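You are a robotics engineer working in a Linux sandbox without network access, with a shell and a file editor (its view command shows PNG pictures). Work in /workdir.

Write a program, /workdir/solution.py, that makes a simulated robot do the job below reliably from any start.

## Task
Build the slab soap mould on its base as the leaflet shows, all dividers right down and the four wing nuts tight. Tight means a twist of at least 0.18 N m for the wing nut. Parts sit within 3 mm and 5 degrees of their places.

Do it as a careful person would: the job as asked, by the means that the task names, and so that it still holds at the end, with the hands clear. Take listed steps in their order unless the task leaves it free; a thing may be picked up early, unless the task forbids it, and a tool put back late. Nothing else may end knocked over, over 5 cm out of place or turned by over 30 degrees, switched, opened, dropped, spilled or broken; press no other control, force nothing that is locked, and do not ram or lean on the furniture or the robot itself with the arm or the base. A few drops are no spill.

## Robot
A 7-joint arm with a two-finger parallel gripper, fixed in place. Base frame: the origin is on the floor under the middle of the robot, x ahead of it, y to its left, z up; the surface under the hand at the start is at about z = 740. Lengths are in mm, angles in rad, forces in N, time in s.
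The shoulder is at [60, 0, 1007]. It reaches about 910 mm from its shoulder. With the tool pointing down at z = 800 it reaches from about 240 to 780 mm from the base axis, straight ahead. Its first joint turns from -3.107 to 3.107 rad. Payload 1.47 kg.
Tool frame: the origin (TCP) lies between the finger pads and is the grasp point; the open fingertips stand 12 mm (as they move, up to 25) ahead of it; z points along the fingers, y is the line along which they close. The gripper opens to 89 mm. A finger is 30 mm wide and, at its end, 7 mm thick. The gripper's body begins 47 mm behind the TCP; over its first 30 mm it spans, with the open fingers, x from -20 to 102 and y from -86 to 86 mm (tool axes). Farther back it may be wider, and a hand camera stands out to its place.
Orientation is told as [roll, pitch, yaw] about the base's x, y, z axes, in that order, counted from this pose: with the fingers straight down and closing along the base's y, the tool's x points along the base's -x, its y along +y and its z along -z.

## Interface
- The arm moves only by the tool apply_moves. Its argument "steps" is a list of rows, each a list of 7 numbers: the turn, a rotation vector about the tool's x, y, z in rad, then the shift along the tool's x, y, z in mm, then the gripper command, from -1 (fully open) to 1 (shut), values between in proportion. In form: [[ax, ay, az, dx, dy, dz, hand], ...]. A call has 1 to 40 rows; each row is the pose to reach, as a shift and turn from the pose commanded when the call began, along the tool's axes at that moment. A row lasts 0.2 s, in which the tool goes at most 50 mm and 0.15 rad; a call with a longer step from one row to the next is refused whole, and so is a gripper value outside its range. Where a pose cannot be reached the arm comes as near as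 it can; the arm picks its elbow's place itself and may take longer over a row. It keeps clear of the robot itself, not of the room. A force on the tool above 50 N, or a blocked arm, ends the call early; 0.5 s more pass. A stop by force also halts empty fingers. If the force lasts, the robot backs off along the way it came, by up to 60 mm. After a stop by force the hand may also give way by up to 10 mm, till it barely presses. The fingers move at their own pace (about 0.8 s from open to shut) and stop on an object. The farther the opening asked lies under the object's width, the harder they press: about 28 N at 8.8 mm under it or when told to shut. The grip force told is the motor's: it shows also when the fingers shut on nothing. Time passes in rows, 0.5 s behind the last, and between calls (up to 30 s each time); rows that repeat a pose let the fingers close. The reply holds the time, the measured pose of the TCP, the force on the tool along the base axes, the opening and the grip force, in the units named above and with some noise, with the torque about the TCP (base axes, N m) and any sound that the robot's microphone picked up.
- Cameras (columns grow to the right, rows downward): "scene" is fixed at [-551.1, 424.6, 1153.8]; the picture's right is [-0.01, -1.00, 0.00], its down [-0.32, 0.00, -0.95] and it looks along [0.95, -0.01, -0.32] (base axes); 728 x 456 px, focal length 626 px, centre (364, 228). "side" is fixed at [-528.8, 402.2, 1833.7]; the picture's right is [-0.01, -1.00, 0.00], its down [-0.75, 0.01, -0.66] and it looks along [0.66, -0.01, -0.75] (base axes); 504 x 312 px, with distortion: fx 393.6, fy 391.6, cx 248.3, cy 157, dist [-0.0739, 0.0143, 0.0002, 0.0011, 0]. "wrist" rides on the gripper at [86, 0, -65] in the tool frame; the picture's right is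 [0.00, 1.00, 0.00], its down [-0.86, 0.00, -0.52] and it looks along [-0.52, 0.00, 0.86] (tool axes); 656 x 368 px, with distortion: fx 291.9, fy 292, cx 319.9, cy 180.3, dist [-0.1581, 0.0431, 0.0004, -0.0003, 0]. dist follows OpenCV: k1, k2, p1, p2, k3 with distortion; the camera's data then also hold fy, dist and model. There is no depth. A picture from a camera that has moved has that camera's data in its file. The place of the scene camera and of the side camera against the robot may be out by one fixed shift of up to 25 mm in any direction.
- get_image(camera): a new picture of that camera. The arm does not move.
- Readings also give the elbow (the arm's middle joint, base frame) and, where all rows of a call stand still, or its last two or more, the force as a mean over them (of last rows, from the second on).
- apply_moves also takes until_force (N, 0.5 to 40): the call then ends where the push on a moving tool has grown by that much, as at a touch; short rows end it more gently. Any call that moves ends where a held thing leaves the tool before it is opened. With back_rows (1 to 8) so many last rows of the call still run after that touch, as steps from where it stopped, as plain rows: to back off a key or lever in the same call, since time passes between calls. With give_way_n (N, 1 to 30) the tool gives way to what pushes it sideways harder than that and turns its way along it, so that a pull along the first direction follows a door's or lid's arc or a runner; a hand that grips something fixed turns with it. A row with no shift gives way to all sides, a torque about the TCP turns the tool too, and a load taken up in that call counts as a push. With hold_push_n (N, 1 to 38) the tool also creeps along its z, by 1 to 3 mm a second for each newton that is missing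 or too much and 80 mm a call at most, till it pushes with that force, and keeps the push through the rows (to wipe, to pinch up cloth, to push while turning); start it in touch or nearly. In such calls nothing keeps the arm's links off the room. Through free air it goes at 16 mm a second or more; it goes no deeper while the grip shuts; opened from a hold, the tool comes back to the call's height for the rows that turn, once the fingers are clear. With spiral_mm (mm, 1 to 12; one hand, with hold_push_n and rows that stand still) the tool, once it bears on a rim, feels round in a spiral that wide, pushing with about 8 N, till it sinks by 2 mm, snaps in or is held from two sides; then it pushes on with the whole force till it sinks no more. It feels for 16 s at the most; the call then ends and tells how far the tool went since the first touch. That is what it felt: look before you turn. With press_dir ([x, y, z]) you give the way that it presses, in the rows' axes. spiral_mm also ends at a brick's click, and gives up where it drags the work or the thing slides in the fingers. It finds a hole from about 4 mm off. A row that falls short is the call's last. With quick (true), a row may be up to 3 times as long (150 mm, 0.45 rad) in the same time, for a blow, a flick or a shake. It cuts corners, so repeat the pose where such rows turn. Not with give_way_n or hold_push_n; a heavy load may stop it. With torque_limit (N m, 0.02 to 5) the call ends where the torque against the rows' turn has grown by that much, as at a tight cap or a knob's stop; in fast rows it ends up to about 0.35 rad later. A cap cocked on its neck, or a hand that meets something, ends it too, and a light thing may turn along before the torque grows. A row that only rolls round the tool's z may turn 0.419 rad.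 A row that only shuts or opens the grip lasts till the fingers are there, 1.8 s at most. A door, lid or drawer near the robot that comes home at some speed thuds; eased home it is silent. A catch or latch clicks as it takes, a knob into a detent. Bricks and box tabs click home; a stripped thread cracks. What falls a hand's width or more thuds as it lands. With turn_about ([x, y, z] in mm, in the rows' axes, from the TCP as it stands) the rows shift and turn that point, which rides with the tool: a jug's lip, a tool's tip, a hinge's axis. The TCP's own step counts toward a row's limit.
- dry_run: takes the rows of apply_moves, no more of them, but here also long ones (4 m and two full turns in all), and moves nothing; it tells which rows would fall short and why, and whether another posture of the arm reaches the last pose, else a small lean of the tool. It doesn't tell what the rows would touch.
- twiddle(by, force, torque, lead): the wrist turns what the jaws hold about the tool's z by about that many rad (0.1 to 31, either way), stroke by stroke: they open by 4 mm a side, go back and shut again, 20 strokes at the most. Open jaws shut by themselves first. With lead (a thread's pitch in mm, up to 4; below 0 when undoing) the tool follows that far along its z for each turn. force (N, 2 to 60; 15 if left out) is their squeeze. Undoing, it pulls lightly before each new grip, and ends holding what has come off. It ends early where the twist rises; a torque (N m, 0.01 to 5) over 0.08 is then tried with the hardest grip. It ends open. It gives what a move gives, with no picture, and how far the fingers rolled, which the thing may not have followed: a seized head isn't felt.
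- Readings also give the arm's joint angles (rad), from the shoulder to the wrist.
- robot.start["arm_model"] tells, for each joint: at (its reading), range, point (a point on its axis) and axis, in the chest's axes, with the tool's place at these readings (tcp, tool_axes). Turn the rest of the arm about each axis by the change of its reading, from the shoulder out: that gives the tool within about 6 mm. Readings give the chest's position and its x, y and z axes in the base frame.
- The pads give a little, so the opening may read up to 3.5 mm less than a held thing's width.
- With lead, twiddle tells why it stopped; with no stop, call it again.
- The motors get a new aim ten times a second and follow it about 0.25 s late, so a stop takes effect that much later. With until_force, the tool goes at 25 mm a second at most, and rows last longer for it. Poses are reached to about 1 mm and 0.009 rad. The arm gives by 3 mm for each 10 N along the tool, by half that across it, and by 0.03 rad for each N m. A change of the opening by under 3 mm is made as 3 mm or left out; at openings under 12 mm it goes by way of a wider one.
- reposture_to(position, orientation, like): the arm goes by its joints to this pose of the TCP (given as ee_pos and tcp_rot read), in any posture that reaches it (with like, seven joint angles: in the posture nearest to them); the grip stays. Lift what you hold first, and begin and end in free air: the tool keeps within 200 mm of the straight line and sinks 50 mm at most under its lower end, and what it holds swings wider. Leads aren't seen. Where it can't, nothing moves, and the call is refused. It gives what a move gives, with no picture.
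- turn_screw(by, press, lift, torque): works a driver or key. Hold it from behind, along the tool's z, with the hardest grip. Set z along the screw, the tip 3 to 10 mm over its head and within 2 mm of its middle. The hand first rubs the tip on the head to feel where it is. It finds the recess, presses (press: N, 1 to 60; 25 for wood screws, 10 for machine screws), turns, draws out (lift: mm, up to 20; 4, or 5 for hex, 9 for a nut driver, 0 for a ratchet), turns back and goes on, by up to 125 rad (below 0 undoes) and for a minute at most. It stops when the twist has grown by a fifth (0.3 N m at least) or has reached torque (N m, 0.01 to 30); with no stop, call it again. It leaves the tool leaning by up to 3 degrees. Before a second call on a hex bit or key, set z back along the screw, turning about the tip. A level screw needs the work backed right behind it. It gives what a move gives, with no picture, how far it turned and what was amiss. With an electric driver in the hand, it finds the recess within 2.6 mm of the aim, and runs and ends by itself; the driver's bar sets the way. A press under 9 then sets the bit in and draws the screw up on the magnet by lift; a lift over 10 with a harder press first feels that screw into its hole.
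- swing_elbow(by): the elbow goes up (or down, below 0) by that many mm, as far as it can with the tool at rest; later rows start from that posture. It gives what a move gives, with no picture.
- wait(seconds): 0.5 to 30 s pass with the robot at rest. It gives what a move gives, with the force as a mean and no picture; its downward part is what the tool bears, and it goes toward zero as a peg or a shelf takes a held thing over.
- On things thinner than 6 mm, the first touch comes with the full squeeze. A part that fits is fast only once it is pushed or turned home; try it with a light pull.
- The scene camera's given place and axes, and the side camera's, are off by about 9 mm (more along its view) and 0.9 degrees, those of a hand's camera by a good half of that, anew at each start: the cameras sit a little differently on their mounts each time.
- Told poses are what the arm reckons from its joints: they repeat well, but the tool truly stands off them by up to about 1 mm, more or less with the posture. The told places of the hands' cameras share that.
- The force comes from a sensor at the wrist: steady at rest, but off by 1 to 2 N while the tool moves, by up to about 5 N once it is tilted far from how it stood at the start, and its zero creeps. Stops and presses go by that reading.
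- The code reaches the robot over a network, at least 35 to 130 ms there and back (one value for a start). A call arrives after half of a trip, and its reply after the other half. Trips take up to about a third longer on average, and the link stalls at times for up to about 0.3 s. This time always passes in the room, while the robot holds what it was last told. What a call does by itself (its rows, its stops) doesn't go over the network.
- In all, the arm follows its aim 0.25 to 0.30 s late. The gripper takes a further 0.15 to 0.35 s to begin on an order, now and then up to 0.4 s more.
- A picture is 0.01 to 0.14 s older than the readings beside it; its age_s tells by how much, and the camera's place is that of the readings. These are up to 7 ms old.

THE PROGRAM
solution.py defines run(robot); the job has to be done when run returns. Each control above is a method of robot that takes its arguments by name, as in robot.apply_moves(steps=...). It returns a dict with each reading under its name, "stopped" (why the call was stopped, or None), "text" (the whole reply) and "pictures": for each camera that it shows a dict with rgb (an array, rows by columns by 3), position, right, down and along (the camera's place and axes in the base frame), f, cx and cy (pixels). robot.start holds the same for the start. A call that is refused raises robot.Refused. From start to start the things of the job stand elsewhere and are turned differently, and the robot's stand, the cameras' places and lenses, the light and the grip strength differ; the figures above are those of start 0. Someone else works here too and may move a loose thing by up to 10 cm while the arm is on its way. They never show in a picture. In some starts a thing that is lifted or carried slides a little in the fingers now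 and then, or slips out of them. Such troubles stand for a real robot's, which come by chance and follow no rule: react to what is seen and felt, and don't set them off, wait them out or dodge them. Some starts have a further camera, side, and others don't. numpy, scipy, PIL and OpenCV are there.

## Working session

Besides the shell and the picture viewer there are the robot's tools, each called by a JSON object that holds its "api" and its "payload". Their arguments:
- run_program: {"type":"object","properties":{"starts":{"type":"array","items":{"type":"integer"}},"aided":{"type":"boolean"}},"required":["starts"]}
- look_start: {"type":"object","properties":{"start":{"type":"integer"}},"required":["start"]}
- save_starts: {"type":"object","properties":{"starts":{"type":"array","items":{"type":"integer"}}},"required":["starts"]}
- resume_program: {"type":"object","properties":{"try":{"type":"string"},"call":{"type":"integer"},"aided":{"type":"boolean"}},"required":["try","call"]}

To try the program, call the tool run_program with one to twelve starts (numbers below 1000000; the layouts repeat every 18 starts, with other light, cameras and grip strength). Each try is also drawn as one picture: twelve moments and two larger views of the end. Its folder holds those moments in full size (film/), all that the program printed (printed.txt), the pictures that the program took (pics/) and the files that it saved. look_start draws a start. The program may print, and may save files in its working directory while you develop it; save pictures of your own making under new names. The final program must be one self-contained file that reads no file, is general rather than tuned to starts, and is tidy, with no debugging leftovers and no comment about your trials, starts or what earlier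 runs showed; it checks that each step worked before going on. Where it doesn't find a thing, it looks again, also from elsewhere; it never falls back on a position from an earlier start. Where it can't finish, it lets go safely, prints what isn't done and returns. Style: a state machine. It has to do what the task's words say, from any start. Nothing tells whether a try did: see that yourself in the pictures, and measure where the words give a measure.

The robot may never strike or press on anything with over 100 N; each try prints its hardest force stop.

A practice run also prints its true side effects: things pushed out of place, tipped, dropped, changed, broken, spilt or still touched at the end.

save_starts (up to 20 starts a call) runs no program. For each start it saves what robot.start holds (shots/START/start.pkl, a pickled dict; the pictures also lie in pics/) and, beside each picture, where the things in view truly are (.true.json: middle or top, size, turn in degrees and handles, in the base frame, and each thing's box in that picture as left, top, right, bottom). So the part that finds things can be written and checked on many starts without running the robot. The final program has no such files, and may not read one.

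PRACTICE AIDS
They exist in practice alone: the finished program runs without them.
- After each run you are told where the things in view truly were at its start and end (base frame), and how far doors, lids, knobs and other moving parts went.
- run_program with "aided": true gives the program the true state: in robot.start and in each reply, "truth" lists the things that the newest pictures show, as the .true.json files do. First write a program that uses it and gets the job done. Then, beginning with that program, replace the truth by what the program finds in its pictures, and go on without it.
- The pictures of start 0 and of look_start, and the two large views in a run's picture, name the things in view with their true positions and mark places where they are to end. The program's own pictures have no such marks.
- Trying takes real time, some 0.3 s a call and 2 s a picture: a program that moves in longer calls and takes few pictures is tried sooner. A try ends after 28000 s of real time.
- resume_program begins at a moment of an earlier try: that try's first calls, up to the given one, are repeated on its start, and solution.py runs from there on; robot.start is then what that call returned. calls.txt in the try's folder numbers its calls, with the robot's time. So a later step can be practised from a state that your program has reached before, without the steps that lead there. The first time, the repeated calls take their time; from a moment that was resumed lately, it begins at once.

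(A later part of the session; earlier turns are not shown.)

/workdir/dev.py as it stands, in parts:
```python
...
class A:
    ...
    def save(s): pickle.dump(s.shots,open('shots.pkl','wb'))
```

{"api": "run_program", "payload": {"starts": [108,113,114,115,116,117,118,119,120,121,122,126]}}

```text
start 108: the program ran to its end; ended at 1450 s after 799 calls; force stops 0; side effects: none; picture: runs/060_start108/film.png
truly, at the start (base frame, mm): mould base middle [361.0, 449.0, 791.0], turned -33.0 degrees; side board middle [170.0, 551.0, 765.0], turned -136.0 degrees; end board middle [138.0, 655.0, 765.0], turned -137.0 degrees; clamp bar middle [183.0, 356.0, 747.0], turned -139.0 degrees; side board middle [129.0, 591.0, 765.0], turned -137.0 degrees; end board middle [110.0, 711.0, 765.0], turned -123.0 degrees; clamp bar middle [366.0, 175.0, 747.0], turned 46.0 degrees; long divider middle [609.0, 194.0, 779.0], turned 42.0 degrees; long divider middle [631.0, 170.0, 779.0], turned 42.0 degrees; cross divider middle [523.0, 289.0, 779.0], turned 42.0 degrees; cross divider middle [545.0, 265.0, 779.0], turned 42.0 degrees; cross divider middle [566.0, 241.0, 779.0], turned 42.0 degrees; cross divider middle [588.0, 217.0, 779.0], turned 42.0 degrees; wing nut middle [378.0, 73.0, 748.0], turned 5.0 degrees; wing nut middle [472.0, 20.0, 748.0], turned -73.0 degrees; wing nut middle [500.0, 82.0, 750.0], turned 37.0 degrees
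truly, at the end (base frame, mm): mould base middle [361.0, 448.0, 791.0], turned -33.0 degrees; side board middle [312.0, 373.0, 787.0], turned -33.0 degrees; end board middle [266.0, 512.0, 787.0], turned -123.0 degrees; clamp bar middle [473.0, 376.0, 819.0], turned -33.0 degrees; side board middle [410.0, 524.0, 787.0], turned 147.0 degrees; end board middle [457.0, 386.0, 787.0], turned 57.0 degrees; clamp bar middle [249.0, 522.0, 819.0], turned 147.0 degrees; long divider middle [376.0, 472.0, 795.0], turned -33.0 degrees; long divider middle [347.0, 426.0, 795.0], turned -33.0 degrees; cross divider middle [416.0, 413.0, 795.0], turned 57.0 degrees; cross divider middle [379.0, 437.0, 795.0], turned 57.0 degrees; cross divider middle [307.0, 485.0, 795.0], turned 57.0 degrees; cross divider middle [343.0, 461.0, 795.0], turned 57.0 degrees; wing nut middle [298.0, 597.0, 837.0], turned -53.0 degrees; wing nut middle [424.0, 300.0, 837.0], turned -82.0 degrees; wing nut middle [199.0, 447.0, 837.0], turned -47.0 degrees
The mould is built.

start 113: the program ran to its end; ended at 1791 s after 1012 calls; force stops 0; side effects: none; picture: runs/060_start113/film.png
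truly, at the start (base frame, mm): mould base middle [483.0, 57.0, 791.0], turned -83.0 degrees; side board middle [498.0, 278.0, 765.0], turned -179.0 degrees; end board middle [410.0, 388.0, 765.0], turned -179.0 degrees; clamp bar middle [290.0, 137.0, 747.0], turned -2.0 degrees; side board middle [440.0, 327.0, 765.0], turned -177.0 degrees; end board middle [385.0, 446.0, 765.0], turned 171.0 degrees; clamp bar middle [306.0, -113.0, 747.0], turned 172.0 degrees; long divider middle [536.0, -288.0, 779.0], turned 4.0 degrees; long divider middle [538.0, -320.0, 779.0], turned 4.0 degrees; cross divider middle [528.0, -161.0, 779.0], turned 4.0 degrees; cross divider middle [530.0, -192.0, 779.0], turned 4.0 degrees; cross divider middle [532.0, -224.0, 779.0], turned 4.0 degrees; cross divider middle [534.0, -256.0, 779.0], turned 4.0 degrees; wing nut middle [403.0, -218.0, 750.0], turned 2.0 degrees; wing nut middle [324.0, -370.0, 748.0], turned 9.0 degrees; wing nut middle [360.0, -273.0, 750.0], turned 22.0 degrees
truly, at the end (base frame, mm): mould base middle [482.0, 57.0, 791.0], turned -83.0 degrees; side board middle [393.0, 47.0, 787.0], turned -84.0 degrees; end board middle [470.0, 171.0, 787.0], turned -173.0 degrees; clamp bar middle [498.0, -76.0, 819.0], turned 96.0 degrees; side board middle [572.0, 68.0, 787.0], turned 97.0 degrees; end board middle [496.0, -56.0, 787.0], turned 7.0 degrees; clamp bar middle [467.0, 191.0, 819.0], turned -84.0 degrees; long divider middle [510.0, 61.0, 795.0], turned 97.0 degrees; long divider middle [456.0, 55.0, 795.0], turned 97.0 degrees; cross divider middle [491.0, -8.0, 795.0], turned 7.0 degrees; cross divider middle [481.0, 79.0, 795.0], turned 7.0 degrees; cross divider middle [476.0, 124.0, 795.0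], turned 7.0 degrees; cross divider middle [486.0, 36.0, 795.0], turned 7.0 degrees; wing nut middle [557.0, 201.0, 837.0], turned 80.0 degrees; wing nut middle [587.0, -66.0, 837.0], turned -127.0 degrees; wing nut middle [408.0, -86.0, 837.0], turned -134.0 degrees
Setback in carry: the arm was stopped on its way (the held thing left the tool; the commanded pose is now the measured one)
Setback in carry: the arm was stopped on its way (the held thing left the tool; the commanded pose is now the measured one)
The mould is built.

start 114: the program ran to its end; ended at 1912 s after 1026 calls; force stops 0; side effects: none; picture: runs/060_start114/film.png
truly, at the start (base frame, mm): mould base middle [456.0, 496.0, 791.0], turned -42.0 degrees; side board middle [270.0, 604.0, 765.0], turned -136.0 degrees; end board middle [188.0, 678.0, 765.0], turned -134.0 degrees; clamp bar middle [269.0, 404.0, 747.0], turned 51.0 degrees; side board middle [225.0, 624.0, 765.0], turned -133.0 degrees; end board middle [89.0, 644.0, 765.0], turned -142.0 degrees; clamp bar middle [454.0, 223.0, 747.0], turned 38.0 degrees; long divider middle [725.0, 226.0, 779.0], turned 56.0 degrees; long divider middle [752.0, 208.0, 779.0], turned 56.0 degrees; cross divider middle [619.0, 298.0, 779.0], turned 56.0 degrees; cross divider middle [646.0, 280.0, 779.0], turned 56.0 degrees; cross divider middle [672.0, 262.0, 779.0], turned 56.0 degrees; cross divider middle [699.0, 244.0, 779.0], turned 56.0 degrees; wing nut middle [522.0, 84.0, 748.0], turned -144.0 degrees; wing nut middle [624.0, 63.0, 750.0], turned 35.0 degrees; wing nut middle [589.0, 170.0, 750.0], turned 54.0 degrees
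truly, at the end (base frame, mm): mould base middle [411.0, 446.0, 791.0], turned -42.0 degrees; side board middle [472.0, 513.0, 787.0], turned 138.0 degrees; end board middle [496.0, 369.0, 787.0], turned 48.0 degrees; clamp bar middle [312.0, 536.0, 819.0], turned 138.0 degrees; side board middle [350.0, 379.0, 787.0], turned -42.0 degrees; end board middle [326.0, 522.0, 787.0], turned -132.0 degrees; clamp bar middle [510.0, 356.0, 819.0], turned 138.0 degrees; long divider middle [430.0, 466.0, 795.0], turned 138.0 degrees; long divider middle [393.0, 426.0, 795.0], turned 138.0 degrees; cross divider middle [460.0, 402.0, 795.0], turned -132.0 degrees; cross divider middle [428.0, 431.0, 795.0], turned -132.0 degrees; cross divider middle [363.0, 490.0, 795.0], turned -132.0 degrees; cross divider middle [396.0, 461.0, 795.0], turned -132.0 degrees; wing nut middle [251.0, 469.0, 837.0], turned 123.0 degrees; wing nut middle [372.0, 602.0, 837.0], turned 115.0 degrees; wing nut middle [450.0, 289.0, 837.0], turned -84.0 degrees
Setback in align: the side board has slid too far in the fingers
Setback in grasp: the end board has left the fingers
The mould is built.

start 115: the program ran to its end; ended at 1695 s after 1008 calls; force stops 0; side effects: none; picture: runs/060_start115/film.png
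truly, at the start (base frame, mm): mould base middle [361.0, 523.0, 791.0], turned -35.0 degrees; side board middle [177.0, 636.0, 765.0], turned -135.0 degrees; end board middle [60.0, 684.0, 765.0], turned -138.0 degrees; clamp bar middle [188.0, 436.0, 747.0], turned 37.0 degrees; side board middle [83.0, 634.0, 765.0], turned -133.0 degrees; end board middle [27.0, 722.0, 765.0], turned -127.0 degrees; clamp bar middle [353.0, 264.0, 747.0], turned 37.0 degrees; long divider middle [625.0, 263.0, 779.0], turned 47.0 degrees; long divider middle [648.0, 241.0, 779.0], turned 47.0 degrees; cross divider middle [531.0, 351.0, 779.0], turned 47.0 degrees; cross divider middle [555.0, 329.0, 779.0], turned 47.0 degrees; cross divider middle [578.0, 307.0, 779.0], turned 47.0 degrees; cross divider middle [601.0, 285.0, 779.0], turned 47.0 degrees; wing nut middle [426.0, 128.0, 750.0], turned 0.0 degrees; wing nut middle [471.0, 69.0, 748.0], turned -38.0 degrees; wing nut middle [498.0, 188.0, 750.0], turned 66.0 degrees
truly, at the end (base frame, mm): mould base middle [337.0, 485.0, 791.0], turned -35.0 degrees; side board middle [286.0, 410.0, 787.0], turned -35.0 degrees; end board middle [243.0, 550.0, 787.0], turned -125.0 degrees; clamp bar middle [446.0, 409.0, 819.0], turned 145.0 degrees; side board middle [388.0, 559.0, 787.0], turned 145.0 degrees; end board middle [431.0, 420.0, 787.0], turned 55.0 degrees; clamp bar middle [227.0, 561.0, 819.0], turned 145.0 degrees; long divider middle [353.0, 508.0, 795.0], turned 145.0 degrees; long divider middle [322.0, 464.0, 795.0], turned 145.0 degrees; cross divider middle [284.0, 523.0, 795.0], turned -125.0 degrees; cross divider middle [355.0, 474.0, 795.0], turned -125.0 degrees; cross divider middle [392.0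, 448.0, 795.0], turned -125.0 degrees; cross divider middle [320.0, 498.0, 795.0], turned -125.0 degrees; wing nut middle [176.0, 487.0, 837.0], turned -44.0 degrees; wing nut middle [278.0, 635.0, 837.0], turned -49.0 degrees; wing nut middle [395.0, 334.0, 837.0], turned -73.0 degrees
The mould is built.

start 116: the program ran to its end; ended at 1842 s after 1002 calls; force stops 0; side effects: none; picture: runs/060_start116/film.png
truly, at the start (base frame, mm): mould base middle [363.0, 505.0, 791.0], turned -47.0 degrees; side board middle [186.0, 616.0, 765.0], turned 42.0 degrees; end board middle [135.0, 745.0, 765.0], turned -136.0 degrees; clamp bar middle [213.0, 429.0, 747.0], turned 42.0 degrees; side board middle [173.0, 689.0, 765.0], turned -130.0 degrees; end board middle [149.0, 821.0, 765.0], turned -126.0 degrees; clamp bar middle [374.0, 242.0, 747.0], turned 45.0 degrees; long divider middle [614.0, 298.0, 779.0], turned 45.0 degrees; long divider middle [636.0, 276.0, 779.0], turned 45.0 degrees; cross divider middle [523.0, 389.0, 779.0], turned 45.0 degrees; cross divider middle [546.0, 366.0, 779.0], turned 45.0 degrees; cross divider middle [569.0, 344.0, 779.0], turned 45.0 degrees; cross divider middle [591.0, 321.0, 779.0], turned 45.0 degrees; wing nut middle [448.0, 279.0, 748.0], turned 84.0 degrees; wing nut middle [587.0, 181.0, 750.0], turned 42.0 degrees; wing nut middle [517.0, 175.0, 750.0], turned 26.0 degrees
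truly, at the end (base frame, mm): mould base middle [330.0, 474.0, 791.0], turned -47.0 degrees; side board middle [263.0, 412.0, 787.0], turned -47.0 degrees; end board middle [407.0, 390.0, 787.0], turned 43.0 degrees; clamp bar middle [239.0, 571.0, 819.0], turned 133.0 degrees; side board middle [396.0, 535.0, 787.0], turned 133.0 degrees; end board middle [252.0, 558.0, 787.0], turned -137.0 degrees; clamp bar middle [420.0, 375.0, 819.0], turned 133.0 degrees; long divider middle [350.0, 493.0, 795.0], turned 133.0 degrees; long divider middle [310.0, 456.0, 795.0], turned 133.0 degrees; cross divider middle [286.0, 523.0, 795.0], turned -137.0 degrees; cross divider middle [375.0, 426.0, 795.0], turned -137.0 degrees; cross divider middle [315.0, 491.0, 795.0], turned -137.0 degrees; cross divider middle [345.0, 458.0, 795.0], turned -137.0 degrees; wing nut middle [305.0, 633.0, 837.0], turned -53.0 degrees; wing nut middle [354.0, 314.0, 837.0], turned -75.0 degrees; wing nut middle [173.0, 511.0, 837.0], turned -47.0 degrees
Setback in sight_nut: the wing nut is not where it was
Setback in carry: the arm was stopped on its way (the held thing left the tool; the commanded pose is now the measured one)
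The mould is built.

start 117: the program ran to its end; ended at 1460 s after 803 calls; force stops 0; side effects: none; picture: runs/060_start117/film.png
truly, at the start (base frame, mm): mould base middle [395.0, 406.0, 791.0], turned -42.0 degrees; side board middle [242.0, 528.0, 765.0], turned -137.0 degrees; end board middle [155.0, 604.0, 765.0], turned -140.0 degrees; clamp bar middle [221.0, 313.0, 747.0], turned -135.0 degrees; side board middle [225.0, 598.0, 765.0], turned -133.0 degrees; end board middle [125.0, 685.0, 765.0], turned -135.0 degrees; clamp bar middle [360.0, 104.0, 747.0], turned 45.0 degrees; long divider middle [659.0, 175.0, 779.0], turned 23.0 degrees; long divider middle [671.0, 145.0, 779.0], turned 23.0 degrees; cross divider middle [608.0, 292.0, 779.0], turned 23.0 degrees; cross divider middle [620.0, 263.0, 779.0], turned 23.0 degrees; cross divider middle [633.0, 234.0, 779.0], turned 23.0 degrees; cross divider middle [646.0, 204.0, 779.0], turned 23.0 degrees; wing nut middle [469.0, 1.0, 750.0], turned 18.0 degrees; wing nut middle [511.0, -47.0, 750.0], turned 6.0 degrees; wing nut middle [424.0, 147.0, 748.0], turned -94.0 degrees
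truly, at the end (base frame, mm): mould base middle [395.0, 406.0, 791.0], turned -42.0 degrees; side board middle [335.0, 338.0, 787.0], turned -42.0 degrees; end board middle [481.0, 331.0, 787.0], turned 48.0 degrees; clamp bar middle [295.0, 496.0, 819.0], turned -42.0 degrees; side board middle [455.0, 473.0, 787.0], turned 138.0 degrees; end board middle [310.0, 482.0, 787.0], turned -131.0 degrees; clamp bar middle [495.0, 317.0, 819.0], turned 138.0 degrees; long divider middle [377.0, 386.0, 795.0], turned -42.0 degrees; long divider middle [413.0, 427.0, 795.0], turned -42.0 degrees; cross divider middle [379.0, 422.0, 795.0], turned 48.0 degrees; cross divider middle [444.0, 363.0, 795.0], turned 48.0 degrees; cross divider middle [412.0, 392.0, 795.0], turned 48.0 degrees; cross divider middle [345.0, 450.0, 795.0], turned 48.0 degrees; wing nut middle [235.0, 428.0, 837.0], turned -51.0 degrees; wing nut middle [354.0, 562.0, 837.0], turned -62.0 degrees; wing nut middle [555.0, 384.0, 837.0], turned 97.0 degrees
The mould is built.

start 118: the program ran to its end; ended at 1447 s after 796 calls; force stops 0; side effects: none; picture: runs/060_start118/film.png
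truly, at the start (base frame, mm): mould base middle [570.0, 157.0, 791.0], turned -86.0 degrees; side board middle [488.0, 378.0, 765.0], turned 178.0 degrees; end board middle [433.0, 489.0, 765.0], turned 179.0 degrees; clamp bar middle [376.0, 206.0, 747.0], turned 11.0 degrees; side board middle [521.0, 443.0, 765.0], turned -180.0 degrees; end board middle [607.0, 541.0, 765.0], turned -180.0 degrees; clamp bar middle [352.0, -35.0, 747.0], turned -3.0 degrees; long divider middle [586.0, -181.0, 779.0], turned 12.0 degrees; long divider middle [593.0, -212.0, 779.0], turned 12.0 degrees; cross divider middle [561.0, -55.0, 779.0], turned 12.0 degrees; cross divider middle [567.0, -87.0, 779.0], turned 12.0 degrees; cross divider middle [573.0, -118.0, 779.0], turned 12.0 degrees; cross divider middle [580.0, -149.0, 779.0], turned 12.0 degrees; wing nut middle [338.0, -189.0, 750.0], turned -35.0 degrees; wing nut middle [333.0, -258.0, 748.0], turned 156.0 degrees; wing nut middle [439.0, -109.0, 750.0], turned -6.0 degrees
truly, at the end (base frame, mm): mould base middle [569.0, 157.0, 791.0], turned -86.0 degrees; side board middle [659.0, 164.0, 787.0], turned 94.0 degrees; end board middle [577.0, 44.0, 787.0], turned 4.0 degrees; clamp bar middle [579.0, 24.0, 819.0], turned 94.0 degrees; side board middle [479.0, 151.0, 787.0], turned -86.0 degrees; end board middle [561.0, 271.0, 787.0], turned -176.0 degrees; clamp bar middle [559.0, 291.0, 819.0], turned 94.0 degrees; long divider middle [596.0, 160.0, 795.0], turned 94.0 degrees; long divider middle [542.0, 156.0, 795.0], turned 94.0 degrees; cross divider middle [565.0, 223.0, 795.0], turned -176.0 degrees; cross divider middle [570.0, 136.0, 795.0], turned -176.0 degrees; cross divider middle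 [567.0, 180.0, 795.0], turned -176.0 degrees; cross divider middle [574.0, 92.0, 795.0], turned -176.0 degrees; wing nut middle [668.0, 30.0, 837.0], turned 61.0 degrees; wing nut middle [649.0, 297.0, 837.0], turned 86.0 degrees; wing nut middle [488.0, 17.0, 837.0], turned 61.0 degrees
The mould is built.

start 119: the program ran to its end; ended at 1778 s after 1007 calls; force stops 0; side effects: none; picture: runs/060_start119/film.png
truly, at the start (base frame, mm): mould base middle [390.0, 487.0, 791.0], turned -43.0 degrees; side board middle [229.0, 623.0, 765.0], turned -137.0 degrees; end board middle [174.0, 715.0, 765.0], turned -128.0 degrees; clamp bar middle [247.0, 406.0, 747.0], turned 44.0 degrees; side board middle [129.0, 599.0, 765.0], turned -134.0 degrees; end board middle [123.0, 756.0, 765.0], turned -133.0 degrees; clamp bar middle [379.0, 191.0, 747.0], turned 51.0 degrees; long divider middle [645.0, 249.0, 779.0], turned 45.0 degrees; long divider middle [668.0, 226.0, 779.0], turned 45.0 degrees; cross divider middle [555.0, 339.0, 779.0], turned 45.0 degrees; cross divider middle [577.0, 317.0, 779.0], turned 45.0 degrees; cross divider middle [600.0, 294.0, 779.0], turned 45.0 degrees; cross divider middle [623.0, 271.0, 779.0], turned 45.0 degrees; wing nut middle [489.0, 200.0, 750.0], turned 43.0 degrees; wing nut middle [531.0, 73.0, 748.0], turned 19.0 degrees; wing nut middle [469.0, 257.0, 750.0], turned 31.0 degrees
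truly, at the end (base frame, mm): mould base middle [370.0, 466.0, 791.0], turned -43.0 degrees; side board middle [308.0, 400.0, 787.0], turned -43.0 degrees; end board middle [454.0, 389.0, 787.0], turned 47.0 degrees; clamp bar middle [271.0, 557.0, 819.0], turned 137.0 degrees; side board middle [431.0, 533.0, 787.0], turned 137.0 degrees; end board middle [286.0, 544.0, 787.0], turned -133.0 degrees; clamp bar middle [468.0, 375.0, 819.0], turned 137.0 degrees; long divider middle [389.0, 487.0, 795.0], turned 137.0 degrees; long divider middle [352.0, 447.0, 795.0], turned 137.0 degrees; cross divider middle [322.0, 512.0, 795.0], turned 47.0 degrees; cross divider middle [386.0, 452.0, 795.0], turned -132.0 degrees; cross divider middle [354.0, 482.0, 795.0], turned -133.0 degrees; cross divider middle [419.0, 422.0, 795.0], turned 47.0 degrees; wing nut middle [407.0, 309.0, 837.0], turned -80.0 degrees; wing nut middle [529.0, 442.0, 837.0], turned 102.0 degrees; wing nut middle [210.0, 491.0, 837.0], turned -51.0 degrees
Setback in sight_nut: the wing nut is not where it was
The mould is built.

start 120: the program ran to its end; ended at 1638 s after 933 calls; force stops 0; side effects: none; picture: runs/060_start120/film.png
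truly, at the start (base frame, mm): mould base middle [453.0, 471.0, 791.0], turned -41.0 degrees; side board middle [259.0, 584.0, 765.0], turned -138.0 degrees; end board middle [250.0, 717.0, 765.0], turned -130.0 degrees; clamp bar middle [291.0, 385.0, 747.0], turned 54.0 degrees; side board middle [225.0, 617.0, 765.0], turned -135.0 degrees; end board middle [81.0, 645.0, 765.0], turned -140.0 degrees; clamp bar middle [447.0, 205.0, 747.0], turned 57.0 degrees; long divider middle [692.0, 232.0, 779.0], turned 32.0 degrees; long divider middle [709.0, 205.0, 779.0], turned 32.0 degrees; cross divider middle [625.0, 341.0, 779.0], turned 32.0 degrees; cross divider middle [641.0, 314.0, 779.0], turned 32.0 degrees; cross divider middle [658.0, 287.0, 779.0], turned 32.0 degrees; cross divider middle [675.0, 259.0, 779.0], turned 32.0 degrees; wing nut middle [555.0, 67.0, 750.0], turned 27.0 degrees; wing nut middle [586.0, 23.0, 748.0], turned -82.0 degrees; wing nut middle [552.0, 119.0, 750.0], turned 47.0 degrees
truly, at the end (base frame, mm): mould base middle [423.0, 437.0, 791.0], turned -41.0 degrees; side board middle [483.0, 505.0, 787.0], turned 139.0 degrees; end board middle [338.0, 512.0, 787.0], turned -131.0 degrees; clamp bar middle [322.0, 525.0, 819.0], turned 139.0 degrees; side board middle [364.0, 369.0, 787.0], turned -41.0 degrees; end board middle [510.0, 362.0, 787.0], turned 49.0 degrees; clamp bar middle [525.0, 350.0, 819.0], turned 139.0 degrees; long divider middle [442.0, 458.0, 795.0], turned -41.0 degrees; long divider middle [407.0, 417.0, 795.0], turned -41.0 degrees; cross divider middle [474.0, 394.0, 795.0], turned 49.0 degrees; cross divider middle [442.0, 423.0, 795.0], turned 49.0 degrees; cross divider middle [408.0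, 452.0, 795.0], turned 49.0 degrees; cross divider middle [375.0, 481.0, 795.0], turned 49.0 degrees; wing nut middle [263.0, 457.0, 837.0], turned -56.0 degrees; wing nut middle [382.0, 593.0, 837.0], turned 120.0 degrees; wing nut middle [465.0, 281.0, 837.0], turned -84.0 degrees
Setback in grasp: the fingers missed the wing nut
The mould is built.

start 121: the program ran to its end; ended at 1880 s after 1005 calls; force stops 1, the hardest at 50 N; side effects: none; picture: runs/060_start121/film.png
truly, at the start (base frame, mm): mould base middle [396.0, 560.0, 791.0], turned -48.0 degrees; side board middle [195.0, 642.0, 765.0], turned -134.0 degrees; end board middle [89.0, 705.0, 765.0], turned -136.0 degrees; clamp bar middle [213.0, 466.0, 747.0], turned 47.0 degrees; side board middle [180.0, 733.0, 765.0], turned -134.0 degrees; end board middle [104.0, 818.0, 765.0], turned -131.0 degrees; clamp bar middle [379.0, 267.0, 747.0], turned 49.0 degrees; long divider middle [692.0, 326.0, 779.0], turned 36.0 degrees; long divider middle [711.0, 300.0, 779.0], turned 36.0 degrees; cross divider middle [617.0, 430.0, 779.0], turned 36.0 degrees; cross divider middle [636.0, 404.0, 779.0], turned 36.0 degrees; cross divider middle [655.0, 378.0, 779.0], turned 36.0 degrees; cross divider middle [673.0, 352.0, 779.0], turned 36.0 degrees; wing nut middle [483.0, 290.0, 750.0], turned 6.0 degrees; wing nut middle [580.0, 178.0, 748.0], turned 178.0 degrees; wing nut middle [512.0, 187.0, 750.0], turned 38.0 degrees
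truly, at the end (base frame, mm): mould base middle [309.0, 480.0, 791.0], turned -49.0 degrees; side board middle [241.0, 419.0, 787.0], turned -48.0 degrees; end board middle [385.0, 394.0, 787.0], turned 41.0 degrees; clamp bar middle [220.0, 581.0, 819.0], turned 132.0 degrees; side board middle [376.0, 539.0, 787.0], turned 132.0 degrees; end board middle [233.0, 565.0, 787.0], turned -138.0 degrees; clamp bar middle [397.0, 379.0, 819.0], turned 132.0 degrees; long divider middle [289.0, 462.0, 795.0], turned -48.0 degrees; long divider middle [330.0, 498.0, 795.0], turned -48.0 degrees; cross divider middle [266.0, 529.0, 795.0], turned 41.0 degrees; cross divider middle [295.0, 497.0, 795.0], turned 41.0 degrees; cross divider middle [353.0, 431.0, 795.0], turned 41.0 degrees; cross divider middle [324.0, 463.0, 795.0], turned 41.0 degrees; wing nut middle [152.0, 520.0, 837.0], turned 136.0 degrees; wing nut middle [465.0, 439.0, 837.0], turned 106.0 degrees; wing nut middle [330.0, 320.0, 837.0], turned -72.0 degrees
Setback in carry: the arm was stopped on its way (the held thing left the tool; the commanded pose is now the measured one)
Setback in carry: the arm was stopped on its way (the held thing left the tool; the commanded pose is now the measured one)
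Setback in grasp: the fingers met something by the wing nut
The mould is built.

start 122: the program ran to its end; ended at 1668 s after 919 calls; force stops 0; side effects: none; picture: runs/060_start122/film.png
truly, at the start (base frame, mm): mould base middle [390.0, 493.0, 791.0], turned -40.0 degrees; side board middle [194.0, 576.0, 765.0], turned -135.0 degrees; end board middle [119.0, 662.0, 765.0], turned -135.0 degrees; clamp bar middle [219.0, 387.0, 747.0], turned 58.0 degrees; side board middle [240.0, 723.0, 765.0], turned 44.0 degrees; end board middle [169.0, 766.0, 765.0], turned -138.0 degrees; clamp bar middle [382.0, 226.0, 747.0], turned 49.0 degrees; long divider middle [629.0, 231.0, 779.0], turned 46.0 degrees; long divider middle [652.0, 209.0, 779.0], turned 46.0 degrees; cross divider middle [536.0, 320.0, 779.0], turned 46.0 degrees; cross divider middle [559.0, 298.0, 779.0], turned 46.0 degrees; cross divider middle [582.0, 275.0, 779.0], turned 46.0 degrees; cross divider middle [606.0, 253.0, 779.0], turned 46.0 degrees; wing nut middle [459.0, 94.0, 748.0], turned 89.0 degrees; wing nut middle [488.0, 26.0, 748.0], turned 72.0 degrees; wing nut middle [532.0, 72.0, 748.0], turned -10.0 degrees
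truly, at the end (base frame, mm): mould base middle [367.0, 466.0, 791.0], turned -40.0 degrees; side board middle [425.0, 535.0, 787.0], turned 140.0 degrees; end board middle [454.0, 393.0, 787.0], turned 50.0 degrees; clamp bar middle [469.0, 379.0, 819.0], turned 140.0 degrees; side board middle [309.0, 397.0, 787.0], turned -40.0 degrees; end board middle [280.0, 540.0, 787.0], turned -130.0 degrees; clamp bar middle [265.0, 553.0, 819.0], turned 140.0 degrees; long divider middle [385.0, 487.0, 795.0], turned 140.0 degrees; long divider middle [350.0, 446.0, 795.0], turned 140.0 degrees; cross divider middle [318.0, 509.0, 795.0], turned -130.0 degrees; cross divider middle [351.0, 481.0, 795.0], turned -130.0 degrees; cross divider middle [384.0, 453.0, 795.0], turned -130.0 degrees; cross divider middle [417.0, 424.0, 795.0], turned -130.0 degrees; wing nut middle [410.0, 310.0, 837.0], turned -78.0 degrees; wing nut middle [206.0, 484.0, 837.0], turned -51.0 degrees; wing nut middle [527.0, 447.0, 837.0], turned 103.0 degrees
The mould is built.

start 126: the program ran to its end; ended at 1502 s after 825 calls; force stops 0; side effects: none; picture: runs/060_start126/film.png
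truly, at the start (base frame, mm): mould base middle [361.0, 449.0, 791.0], turned -33.0 degrees; side board middle [170.0, 551.0, 765.0], turned -136.0 degrees; end board middle [138.0, 655.0, 765.0], turned -137.0 degrees; clamp bar middle [183.0, 356.0, 747.0], turned -139.0 degrees; side board middle [129.0, 591.0, 765.0], turned -137.0 degrees; end board middle [110.0, 711.0, 765.0], turned -123.0 degrees; clamp bar middle [366.0, 175.0, 747.0], turned 46.0 degrees; long divider middle [609.0, 194.0, 779.0], turned 42.0 degrees; long divider middle [631.0, 170.0, 779.0], turned 42.0 degrees; cross divider middle [523.0, 289.0, 779.0], turned 42.0 degrees; cross divider middle [545.0, 265.0, 779.0], turned 42.0 degrees; cross divider middle [566.0, 241.0, 779.0], turned 42.0 degrees; cross divider middle [588.0, 217.0, 779.0], turned 42.0 degrees; wing nut middle [378.0, 73.0, 748.0], turned 5.0 degrees; wing nut middle [472.0, 20.0, 748.0], turned -73.0 degrees; wing nut middle [500.0, 82.0, 750.0], turned 37.0 degrees
truly, at the end (base frame, mm): mould base middle [360.0, 449.0, 791.0], turned -33.0 degrees; side board middle [311.0, 373.0, 787.0], turned -33.0 degrees; end board middle [266.0, 511.0, 787.0], turned -123.0 degrees; clamp bar middle [472.0, 375.0, 819.0], turned -33.0 degrees; side board middle [410.0, 524.0, 787.0], turned 147.0 degrees; end board middle [456.0, 386.0, 787.0], turned 57.0 degrees; clamp bar middle [249.0, 523.0, 819.0], turned 147.0 degrees; long divider middle [376.0, 472.0, 795.0], turned -34.0 degrees; long divider middle [346.0, 426.0, 795.0], turned -33.0 degrees; cross divider middle [416.0, 413.0, 795.0], turned 56.0 degrees; cross divider middle [379.0, 437.0, 795.0], turned 56.0 degrees; cross divider middle [343.0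, 461.0, 795.0], turned 56.0 degrees; cross divider middle [306.0, 486.0, 795.0], turned 57.0 degrees; wing nut middle [298.0, 598.0, 837.0], turned -52.0 degrees; wing nut middle [423.0, 300.0, 837.0], turned -80.0 degrees; wing nut middle [199.0, 447.0, 837.0], turned -47.0 degrees
The mould is built.
```

```bash
cd /workdir && ls runs/060_start121 runs/060_start121/film | head -40 && grep -n -i "stop\|block\|leant" runs/060_start121/calls.txt | head -20; head -5 runs/060_start121/calls.txt; for s in 108 113 114 115 116 117 118 119 120 121 122 126; do echo $s $(grep -c -i "blocked" runs/060_start$s/calls.txt) $(wc -l < runs/060_start$s/calls.txt); done
```

```text
runs/060_start121:
calls.txt
film
film.png
pics
printed.txt
solution.py

runs/060_start121/film:
00_0s.png
01_28s.png
02_116s.png
03_209s.png
04_290s.png
05_437s.png
06_677s.png
07_926s.png
08_1141s.png
09_1334s.png
10_1667s.png
11_1880s.png
1 0.1 s get_image
2 4.0 s reposture_to
3 5.1 s wait
4 5.1 s get_image
5 8.0 s reposture_to
108 0 799
113 0 1012
114 0 1022
115 0 1008
116 0 1002
117 0 803
118 0 796
119 0 1007
120 0 933
121 0 1005
122 0 919
126 0 825
```

View /workdir/runs/060_start121/film.png

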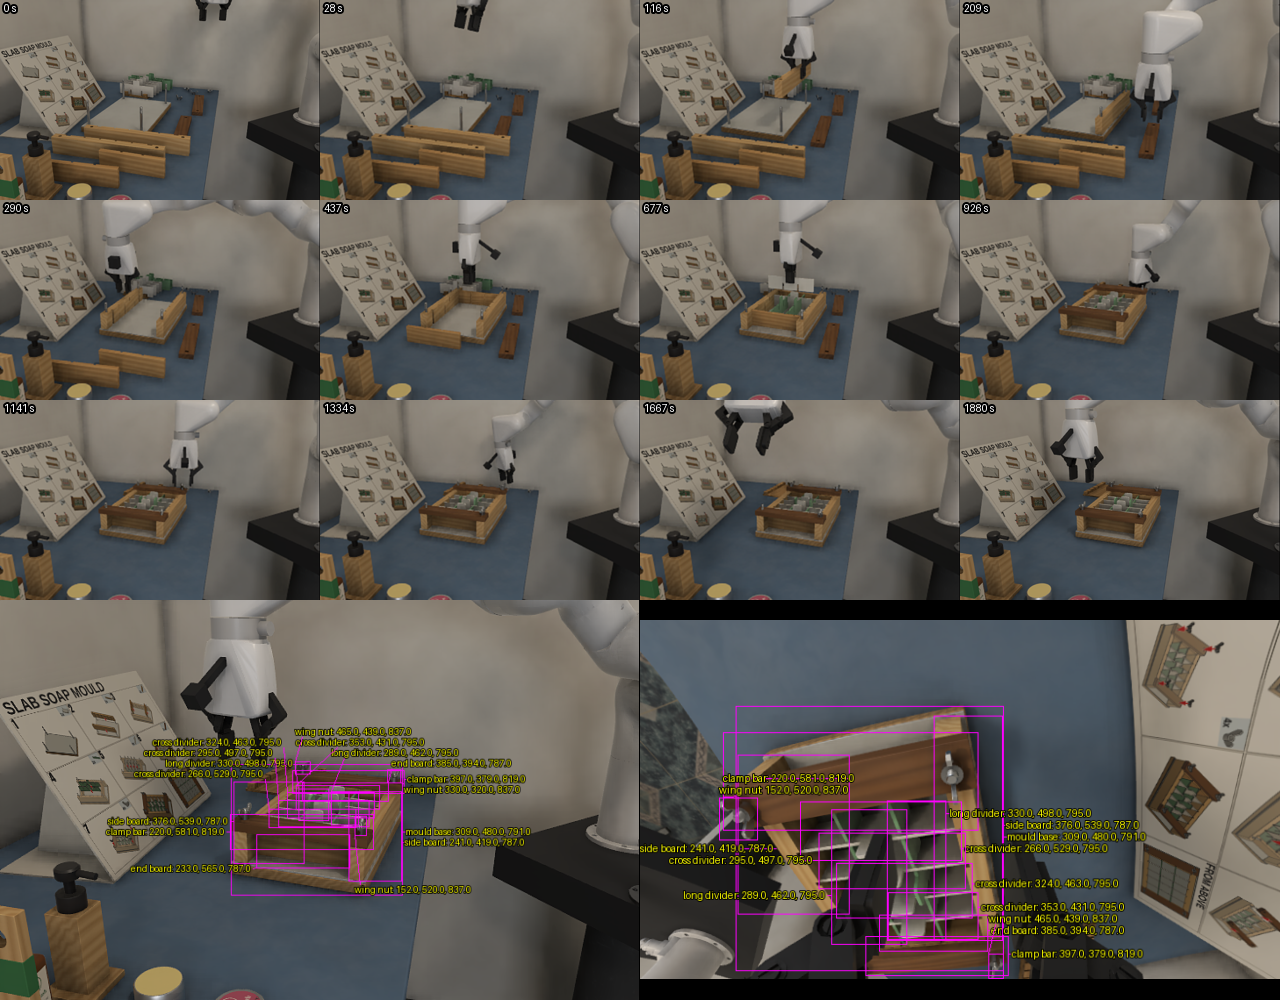

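```bash
cd /workdir && python3 -c "
from PIL import Image
ims=[Image.open('runs/060_start121/film/'+n) for n in ['07_926s.png','09_1334s.png','10_1667s.png','11_1880s.png']]
print(ims[0].size)
w,h=ims[0].size
out=Image.new('RGB',(1400,900))
for i,im in enumerate(ims):
    c=im.crop((int(w*.25),int(h*.28),int(w*.75),int(h*.78))).resize((700,450),Image.LANCZOS)
    out.paste(c,((i%2)*700,(i//2)*450))
out.save('v/m.jpg',quality=92)
"; cat runs/060_start121/printed.txt; cat q78.py; cat q72.py
```

```text
(640, 400)
Setback in carry: the arm was stopped on its way (the held thing left the tool; the commanded pose is now the measured one)
Setback in carry: the arm was stopped on its way (the held thing left the tool; the commanded pose is now the measured one)
Setback in grasp: the fingers met something by the wing nut
The mould is built.
import glob,os,json,sys
import numpy as np
run=sys.argv[1]; a,b=float(sys.argv[2]),float(sys.argv[3])
L=[l.split() for l in open(f'runs/{run}/calls.txt')]
calls=[(int(l[0]),float(l[1])) for l in L if 'get_image' in l]
pics=sorted((f for f in glob.glob(f'runs/{run}/pics/*.png') if not os.path.basename(f).startswith('000')),key=lambda f:int(os.path.basename(f).split('_')[0]))
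for (c,t),p in zip(calls,pics):
    if a<t<b:
        j=json.load(open(p[:-4]+'.json')); P=np.array(j['position']); w=np.array(j['along']); h=P+w*(745-P[2])/w[2]
        print(c,round(t),h[:2].round().astype(int),round(np.linalg.norm(h-P)),end=' | ')
import glob,os,json,cv2,sys
import numpy as np
run=sys.argv[1]
L=[l.split() for l in open(f'runs/{run}/calls.txt')]
calls=[(int(l[0]),float(l[1])) for l in L if 'get_image' in l]
pics=sorted((f for f in glob.glob(f'runs/{run}/pics/*.png') if not os.path.basename(f).startswith('000')),key=lambda f:int(os.path.basename(f).split('_')[0]))
D={c:p for (c,t),p in zip(calls,pics)}
want=list(map(int,sys.argv[2:]))
ims=[]
for c in want:
    im=cv2.imread(D[c]); cv2.putText(im,str(c),(5,25),0,0.9,(0,255,255),2); ims.append(im)
n=3 if len(ims)>4 else 2
while len(ims)%n: ims.append(ims[0]*0)
cv2.imwrite('v/m.jpg',np.vstack([np.hstack(ims[i:i+n]) for i in range(0,len(ims),n)]),[cv2.IMWRITE_JPEG_QUALITY,90])
```

View /workdir/v/m.jpg

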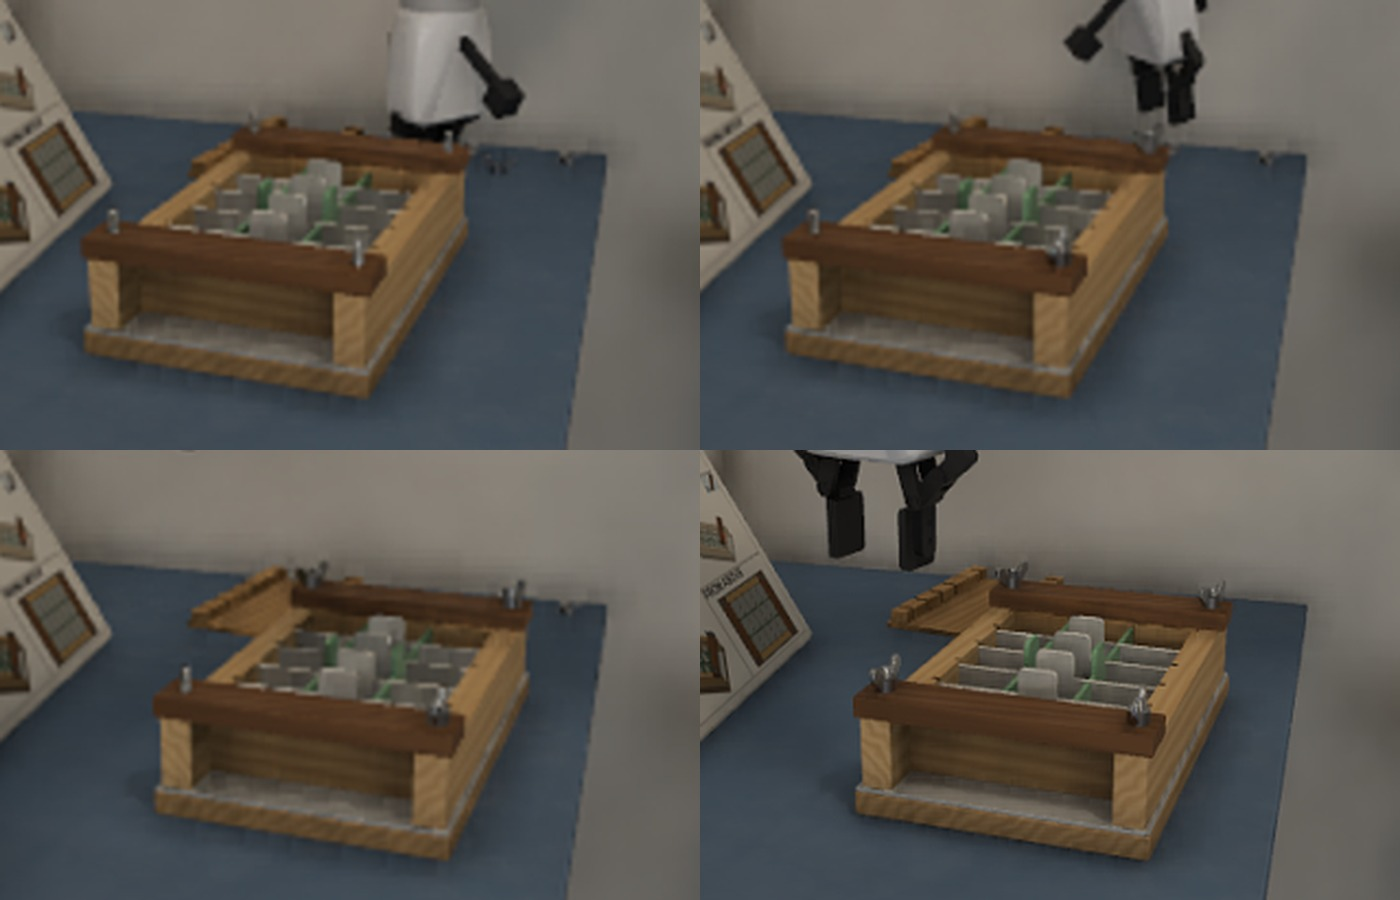

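```bash
cd /workdir && python3 q78.py 060_start121 780 1880; echo; grep -n "met something" -B40 -A25 src/80_job.py | sed -n 1,110p
```

```text
425 782 [604 420] 137 | 432 792 [339 595] 256 | 441 808 [329 588] 231 | 453 834 [384 262] 178 | 457 839 [353 288] 101 | 464 849 [474 450] 264 | 473 864 [474 448] 261 | 478 872 [117 512] 177 | 482 876 [ 89 538] 102 | 488 886 [259 617] 264 | 497 901 [258 615] 261 | 503 912 [484 289] 170 | 509 921 [495 290] 188 | 522 943 [484 289] 325 | 525 948 [485 292] 326 | 528 951 [480 289] 326 | 531 955 [483 286] 326 | 534 959 [486 289] 326 | 537 963 [474 479] 435 | 540 967 [573 339] 415 | 543 970 [395 658] 435 | 546 973 [212 730] 435 | 550 978 [354 616] 415 | 556 1013 [513 186] 170 | 562 1024 [520 193] 188 | 573 1040 [418 324] 276 | 637 1170 [459 306] 171 | 642 1178 [449 310] 188 | 651 1192 [248 551] 275 | 716 1325 [580 176] 168 | 721 1333 [579 158] 183 | 740 1364 [469 251] 175 | 746 1372 [477 241] 189 | 757 1385 [550 442] 275 | 821 1516 [305 428] 238 | 825 1522 [280 457] 163 | 831 1531 [261 388] 239 | 837 1543 [499  98] 169 | 844 1559 [515 108] 183 | 854 1583 [499 100] 324 | 859 1596 [497  96] 326 | 863 1602 [501  99] 324 | 866 1607 [389 423] 435 | 869 1611 [488 283] 415 | 872 1614 [439 418] 415 | 875 1616 [312 516] 415 | 879 1620 [312 601] 436 | 882 1623 [129 671] 435 | 886 1628 [269 559] 416 | 889 1631 [170 658] 416 | 892 1633 [ 56 743] 415 | 895 1636 [-41 841] 435 | 901 1675 [500 100] 169 | 908 1690 [534 119] 194 | 929 1732 [464 246] 176 | 934 1739 [464 258] 189 | 943 1753 [343 624] 276 | 
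230-            view = self.view_of(middle, distance, bearing_of(middle) + turn, pitch, NUT_OPENING)
231-            if view:
232-                seen, overlap = fit_nut(view, middle, scene.bench, solids(scene.parts, nut))
233-                if overlap < 0.62 - self.leniency:
234-                    break
235-                nut.frame, nut.needs_sight = seen.frame, False
236-                scene.add_nuts([view], 0.62)
237-                return self.choose
238-        raise Setback("the wing nut is not where it was")
239-
240-    # ---- fetching a part
241-
242-    def approach(self):
243-        arm, scene, transfer, part = self.arm, self.scene, self.transfer, self.transfer.part
244-        self.go_to(transfer.over_part, transfer.grip.width and transfer.grip.width + PLAY)
245-        view, before, others = arm.picture(), part.frame, solids(scene.parts, part)
246-        self.last_fetched = part.middle
247-        if part.seat is not None:
248-            is_there = scene.refit_mould([view], NOTHING, on_table(1.5, 0.008))
249-            transfer.goal = transfer.goal @ inverse(before) @ part.frame
250-        elif part.kind is NUT:
251-            patch = Patch(view, part.frame[:3, 3], scene.bench, others)
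252-            overlap = max(patch.overlap(Part(NUT, pose(*shift) @ part.frame))
253-                          for shift in itertools.product((-3, 0, 3), repeat=2))
254-            is_there = patch.hides(part) or overlap > 0.45 - self.leniency / 2
255-        elif part.is_astray:
256-            is_there = fit([part], [view], others, CLOSELY_PLACED / 3, Creases) > 0.35
257-        else:
258-            is_there = fit([part], [view], others, on_table(2, 0.015)) > 0.45
259-        if not is_there:
260-            raise Setback(f"the {part.kind.name} is not where it was")
261-        return self.grasp if transfer.grip.width else self.drag
262-
263-    def grasp(self):
264-        arm, transfer, part, grip = self.arm, self.transfer, self.transfer.part, self.transfer.grip
265-        tool = part.frame @ grip.tool
266-        arm.glide(drawn_back(tool, 38))
267-        arm.glide(tool, step=5, until_force=5)
268-        if np.linalg.norm(arm.tool[:3, 3] - tool[:3, 3]) > 3 and arm.tool[2, 3] > tool[2, 3] + 2:
269-            self.scene.spurned.append(tool)
270:            raise Setback(f"the fingers met something by the {part.kind.name}")
271-        if part.kind is not NUT and not part.is_astray:
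272-            view = arm.picture()
273-            if share_of_top(part, [view], [bench_colour(view)]) > 0.1:
274-                raise Setback(f"the {part.kind.name} is not between the fingers as it should be")
275-        if grip.feels and not arm.stopped:
276-            arm.glide(drawn_back(arm.aim, -7), step=1, until_force=2)
277-        arm.set_opening(0)
278-        any_hold_does = part.kind is NUT and transfer.seat is None
279-        if not (self.is_holding() and (any_hold_does or abs(arm.width - grip.width) < 2.5)):
280-            self.scene.spurned.append(tool)
281-            raise Setback(f"the fingers missed the {part.kind.name}")
282-        if part.seat is not None:
283-            return self.slide
284-        self.held, self.attempts = part, 0
285-        transfer.hold = grip.pinched(inverse(part.frame) @ arm.tool)
286-        arm.rise(NUT_LIFT if part.kind is NUT else LIFT, step=12)
287-        self.check_held()
288-        return self.carry
289-
290-    def slide(self):
291-        """Slides the mould along the bench by its near side board."""
292-        arm, scene, transfer = self.arm, self.scene, self.transfer
293-        start = arm.tool
294-        shift = pose(*(transfer.goal - transfer.part.frame)[:3, 3])
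295-        arm.glide(shift @ arm.aim, step=5, until_force=30)
```

```bash
cd /workdir && sed -n 836,852p runs/060_start121/calls.txt; sed -n 900,930p runs/060_start121/calls.txt; python3 q72.py 060_start121 837 844 901 908
```

```text
836 1543.3 s wait
837 1543.4 s get_image
838 1550.1 s reposture_to
839 1551.6 s reposture_to
840 1553.2 s reposture_to
841 1555.5 s reposture_to
842 1557.8 s reposture_to
843 1558.8 s wait
844 1558.9 s get_image
845 1560.0 s apply_moves
846 1562.2 s apply_moves
847 1563.8 s wait
848 1564.8 s apply_moves
849 1571.2 s apply_moves
850 1576.0 s reposture_to
851 1580.6 s reposture_to
852 1582.2 s apply_moves
900 1674.6 s wait
901 1674.7 s get_image
902 1680.8 s reposture_to
903 1682.3 s reposture_to
904 1683.8 s reposture_to
905 1685.9 s reposture_to
906 1688.9 s reposture_to
907 1689.9 s wait
908 1690.0 s get_image
909 1691.1 s apply_moves
910 1693.3 s apply_moves
911 1695.0 s apply_moves
912 1697.5 s apply_moves
913 1698.7 s apply_moves
914 1701.6 s reposture_to
915 1704.6 s reposture_to
916 1707.5 s reposture_to
917 1710.3 s reposture_to
918 1711.2 s reposture_to
919 1713.4 s apply_moves
920 1715.8 s apply_moves
921 1717.2 s apply_moves
922 1718.8 s apply_moves
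923 1723.6 s reposture_to
924 1725.6 s reposture_to
925 1727.4 s reposture_to
926 1729.2 s reposture_to
927 1731.1 s reposture_to
928 1732.2 s wait
929 1732.2 s get_image
930 1734.4 s apply_moves
```

View /workdir/v/m.jpg

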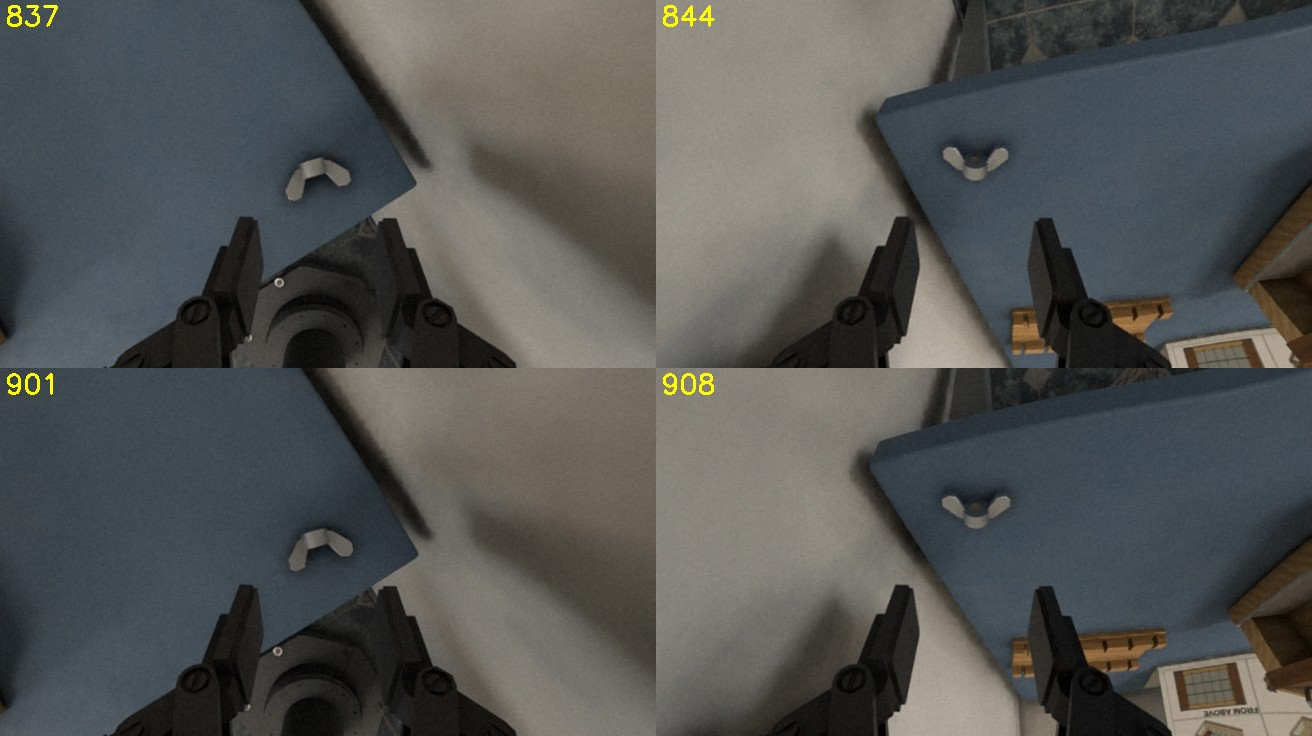

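```bash
cd /workdir && cat > solution.py <<'EOF'
def run(robot):
    print(robot.start["text"][:1500])
EOF
```

```text
(no output)
```

{"api": "resume_program", "payload": {"try": "060_start121", "call": 846}}

```text
start 121: the program ran to its end; ended at 1562 s after 0 calls; force stops 1, the hardest at 50 N; side effects: none; picture: runs/061_start121/film.png
truly, at the start (base frame, mm): mould base middle [396.0, 560.0, 791.0], turned -48.0 degrees; side board middle [195.0, 642.0, 765.0], turned -134.0 degrees; end board middle [89.0, 705.0, 765.0], turned -136.0 degrees; clamp bar middle [213.0, 466.0, 747.0], turned 47.0 degrees; side board middle [180.0, 733.0, 765.0], turned -134.0 degrees; end board middle [104.0, 818.0, 765.0], turned -131.0 degrees; clamp bar middle [379.0, 267.0, 747.0], turned 49.0 degrees; long divider middle [692.0, 326.0, 779.0], turned 36.0 degrees; long divider middle [711.0, 300.0, 779.0], turned 36.0 degrees; cross divider middle [617.0, 430.0, 779.0], turned 36.0 degrees; cross divider middle [636.0, 404.0, 779.0], turned 36.0 degrees; cross divider middle [655.0, 378.0, 779.0], turned 36.0 degrees; cross divider middle [673.0, 352.0, 779.0], turned 36.0 degrees; wing nut middle [483.0, 290.0, 750.0], turned 6.0 degrees; wing nut middle [580.0, 178.0, 748.0], turned 178.0 degrees; wing nut middle [512.0, 187.0, 750.0], turned 38.0 degrees
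truly, at the end (base frame, mm): mould base middle [309.0, 480.0, 791.0], turned -49.0 degrees; side board middle [241.0, 419.0, 787.0], turned -49.0 degrees; end board middle [385.0, 394.0, 787.0], turned 41.0 degrees; clamp bar middle [220.0, 581.0, 819.0], turned 132.0 degrees; side board middle [377.0, 539.0, 787.0], turned 132.0 degrees; end board middle [233.0, 565.0, 787.0], turned -138.0 degrees; clamp bar middle [397.0, 379.0, 819.0], turned 131.0 degrees; long divider middle [289.0, 462.0, 795.0], turned -48.0 degrees; long divider middle [330.0, 498.0, 795.0], turned -48.0 degrees; cross divider middle [266.0, 529.0, 795.0], turned 41.0 degrees; cross divider middle [295.0, 497.0, 795.0], turned 41.0 degrees; cross divider middle [353.0, 431.0, 795.0], turned 41.0 degrees; cross divider middle [325.0, 463.0, 795.0], turned 41.0 degrees; wing nut middle [152.0, 520.0, 837.0], turned 136.0 degrees; wing nut middle [465.0, 439.0, 837.0], turned 106.0 degrees; wing nut middle [330.0, 320.0, 837.0], turned -72.0 degrees
time_s: 1562.2
ee_pos: [494.1, 97.4, 795.5]
tcp_rot: [-0.011, -0.178, 0.531]
ft_force: [-0.4, 0.4, 1.1]
torque: [-0.04, 0.04, 0.01]
grip_width: 50.4
grip_force: 0.1
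joint angles: [0.335, 0.15, -0.112, 2.489, 0.185, 0.335, 2.669]
elbow: [152.1, 25.9, 1289.0]
joints allow a turn about the tool's z of: [0.524, -6.283]
chest position: [-0.0, -0.0, 1007.1]
chest axes: [[1.0, 0.0, 0.0], [0.0, 1.0, 0.0], [0.0, 0.0, 1.0]]
stops so far: 1, the hardest at 50 N
stopped in row 8: the force on the tool changed by as much as was asked; the commanded pose now lies on the row's line, as far along as the tool got
```

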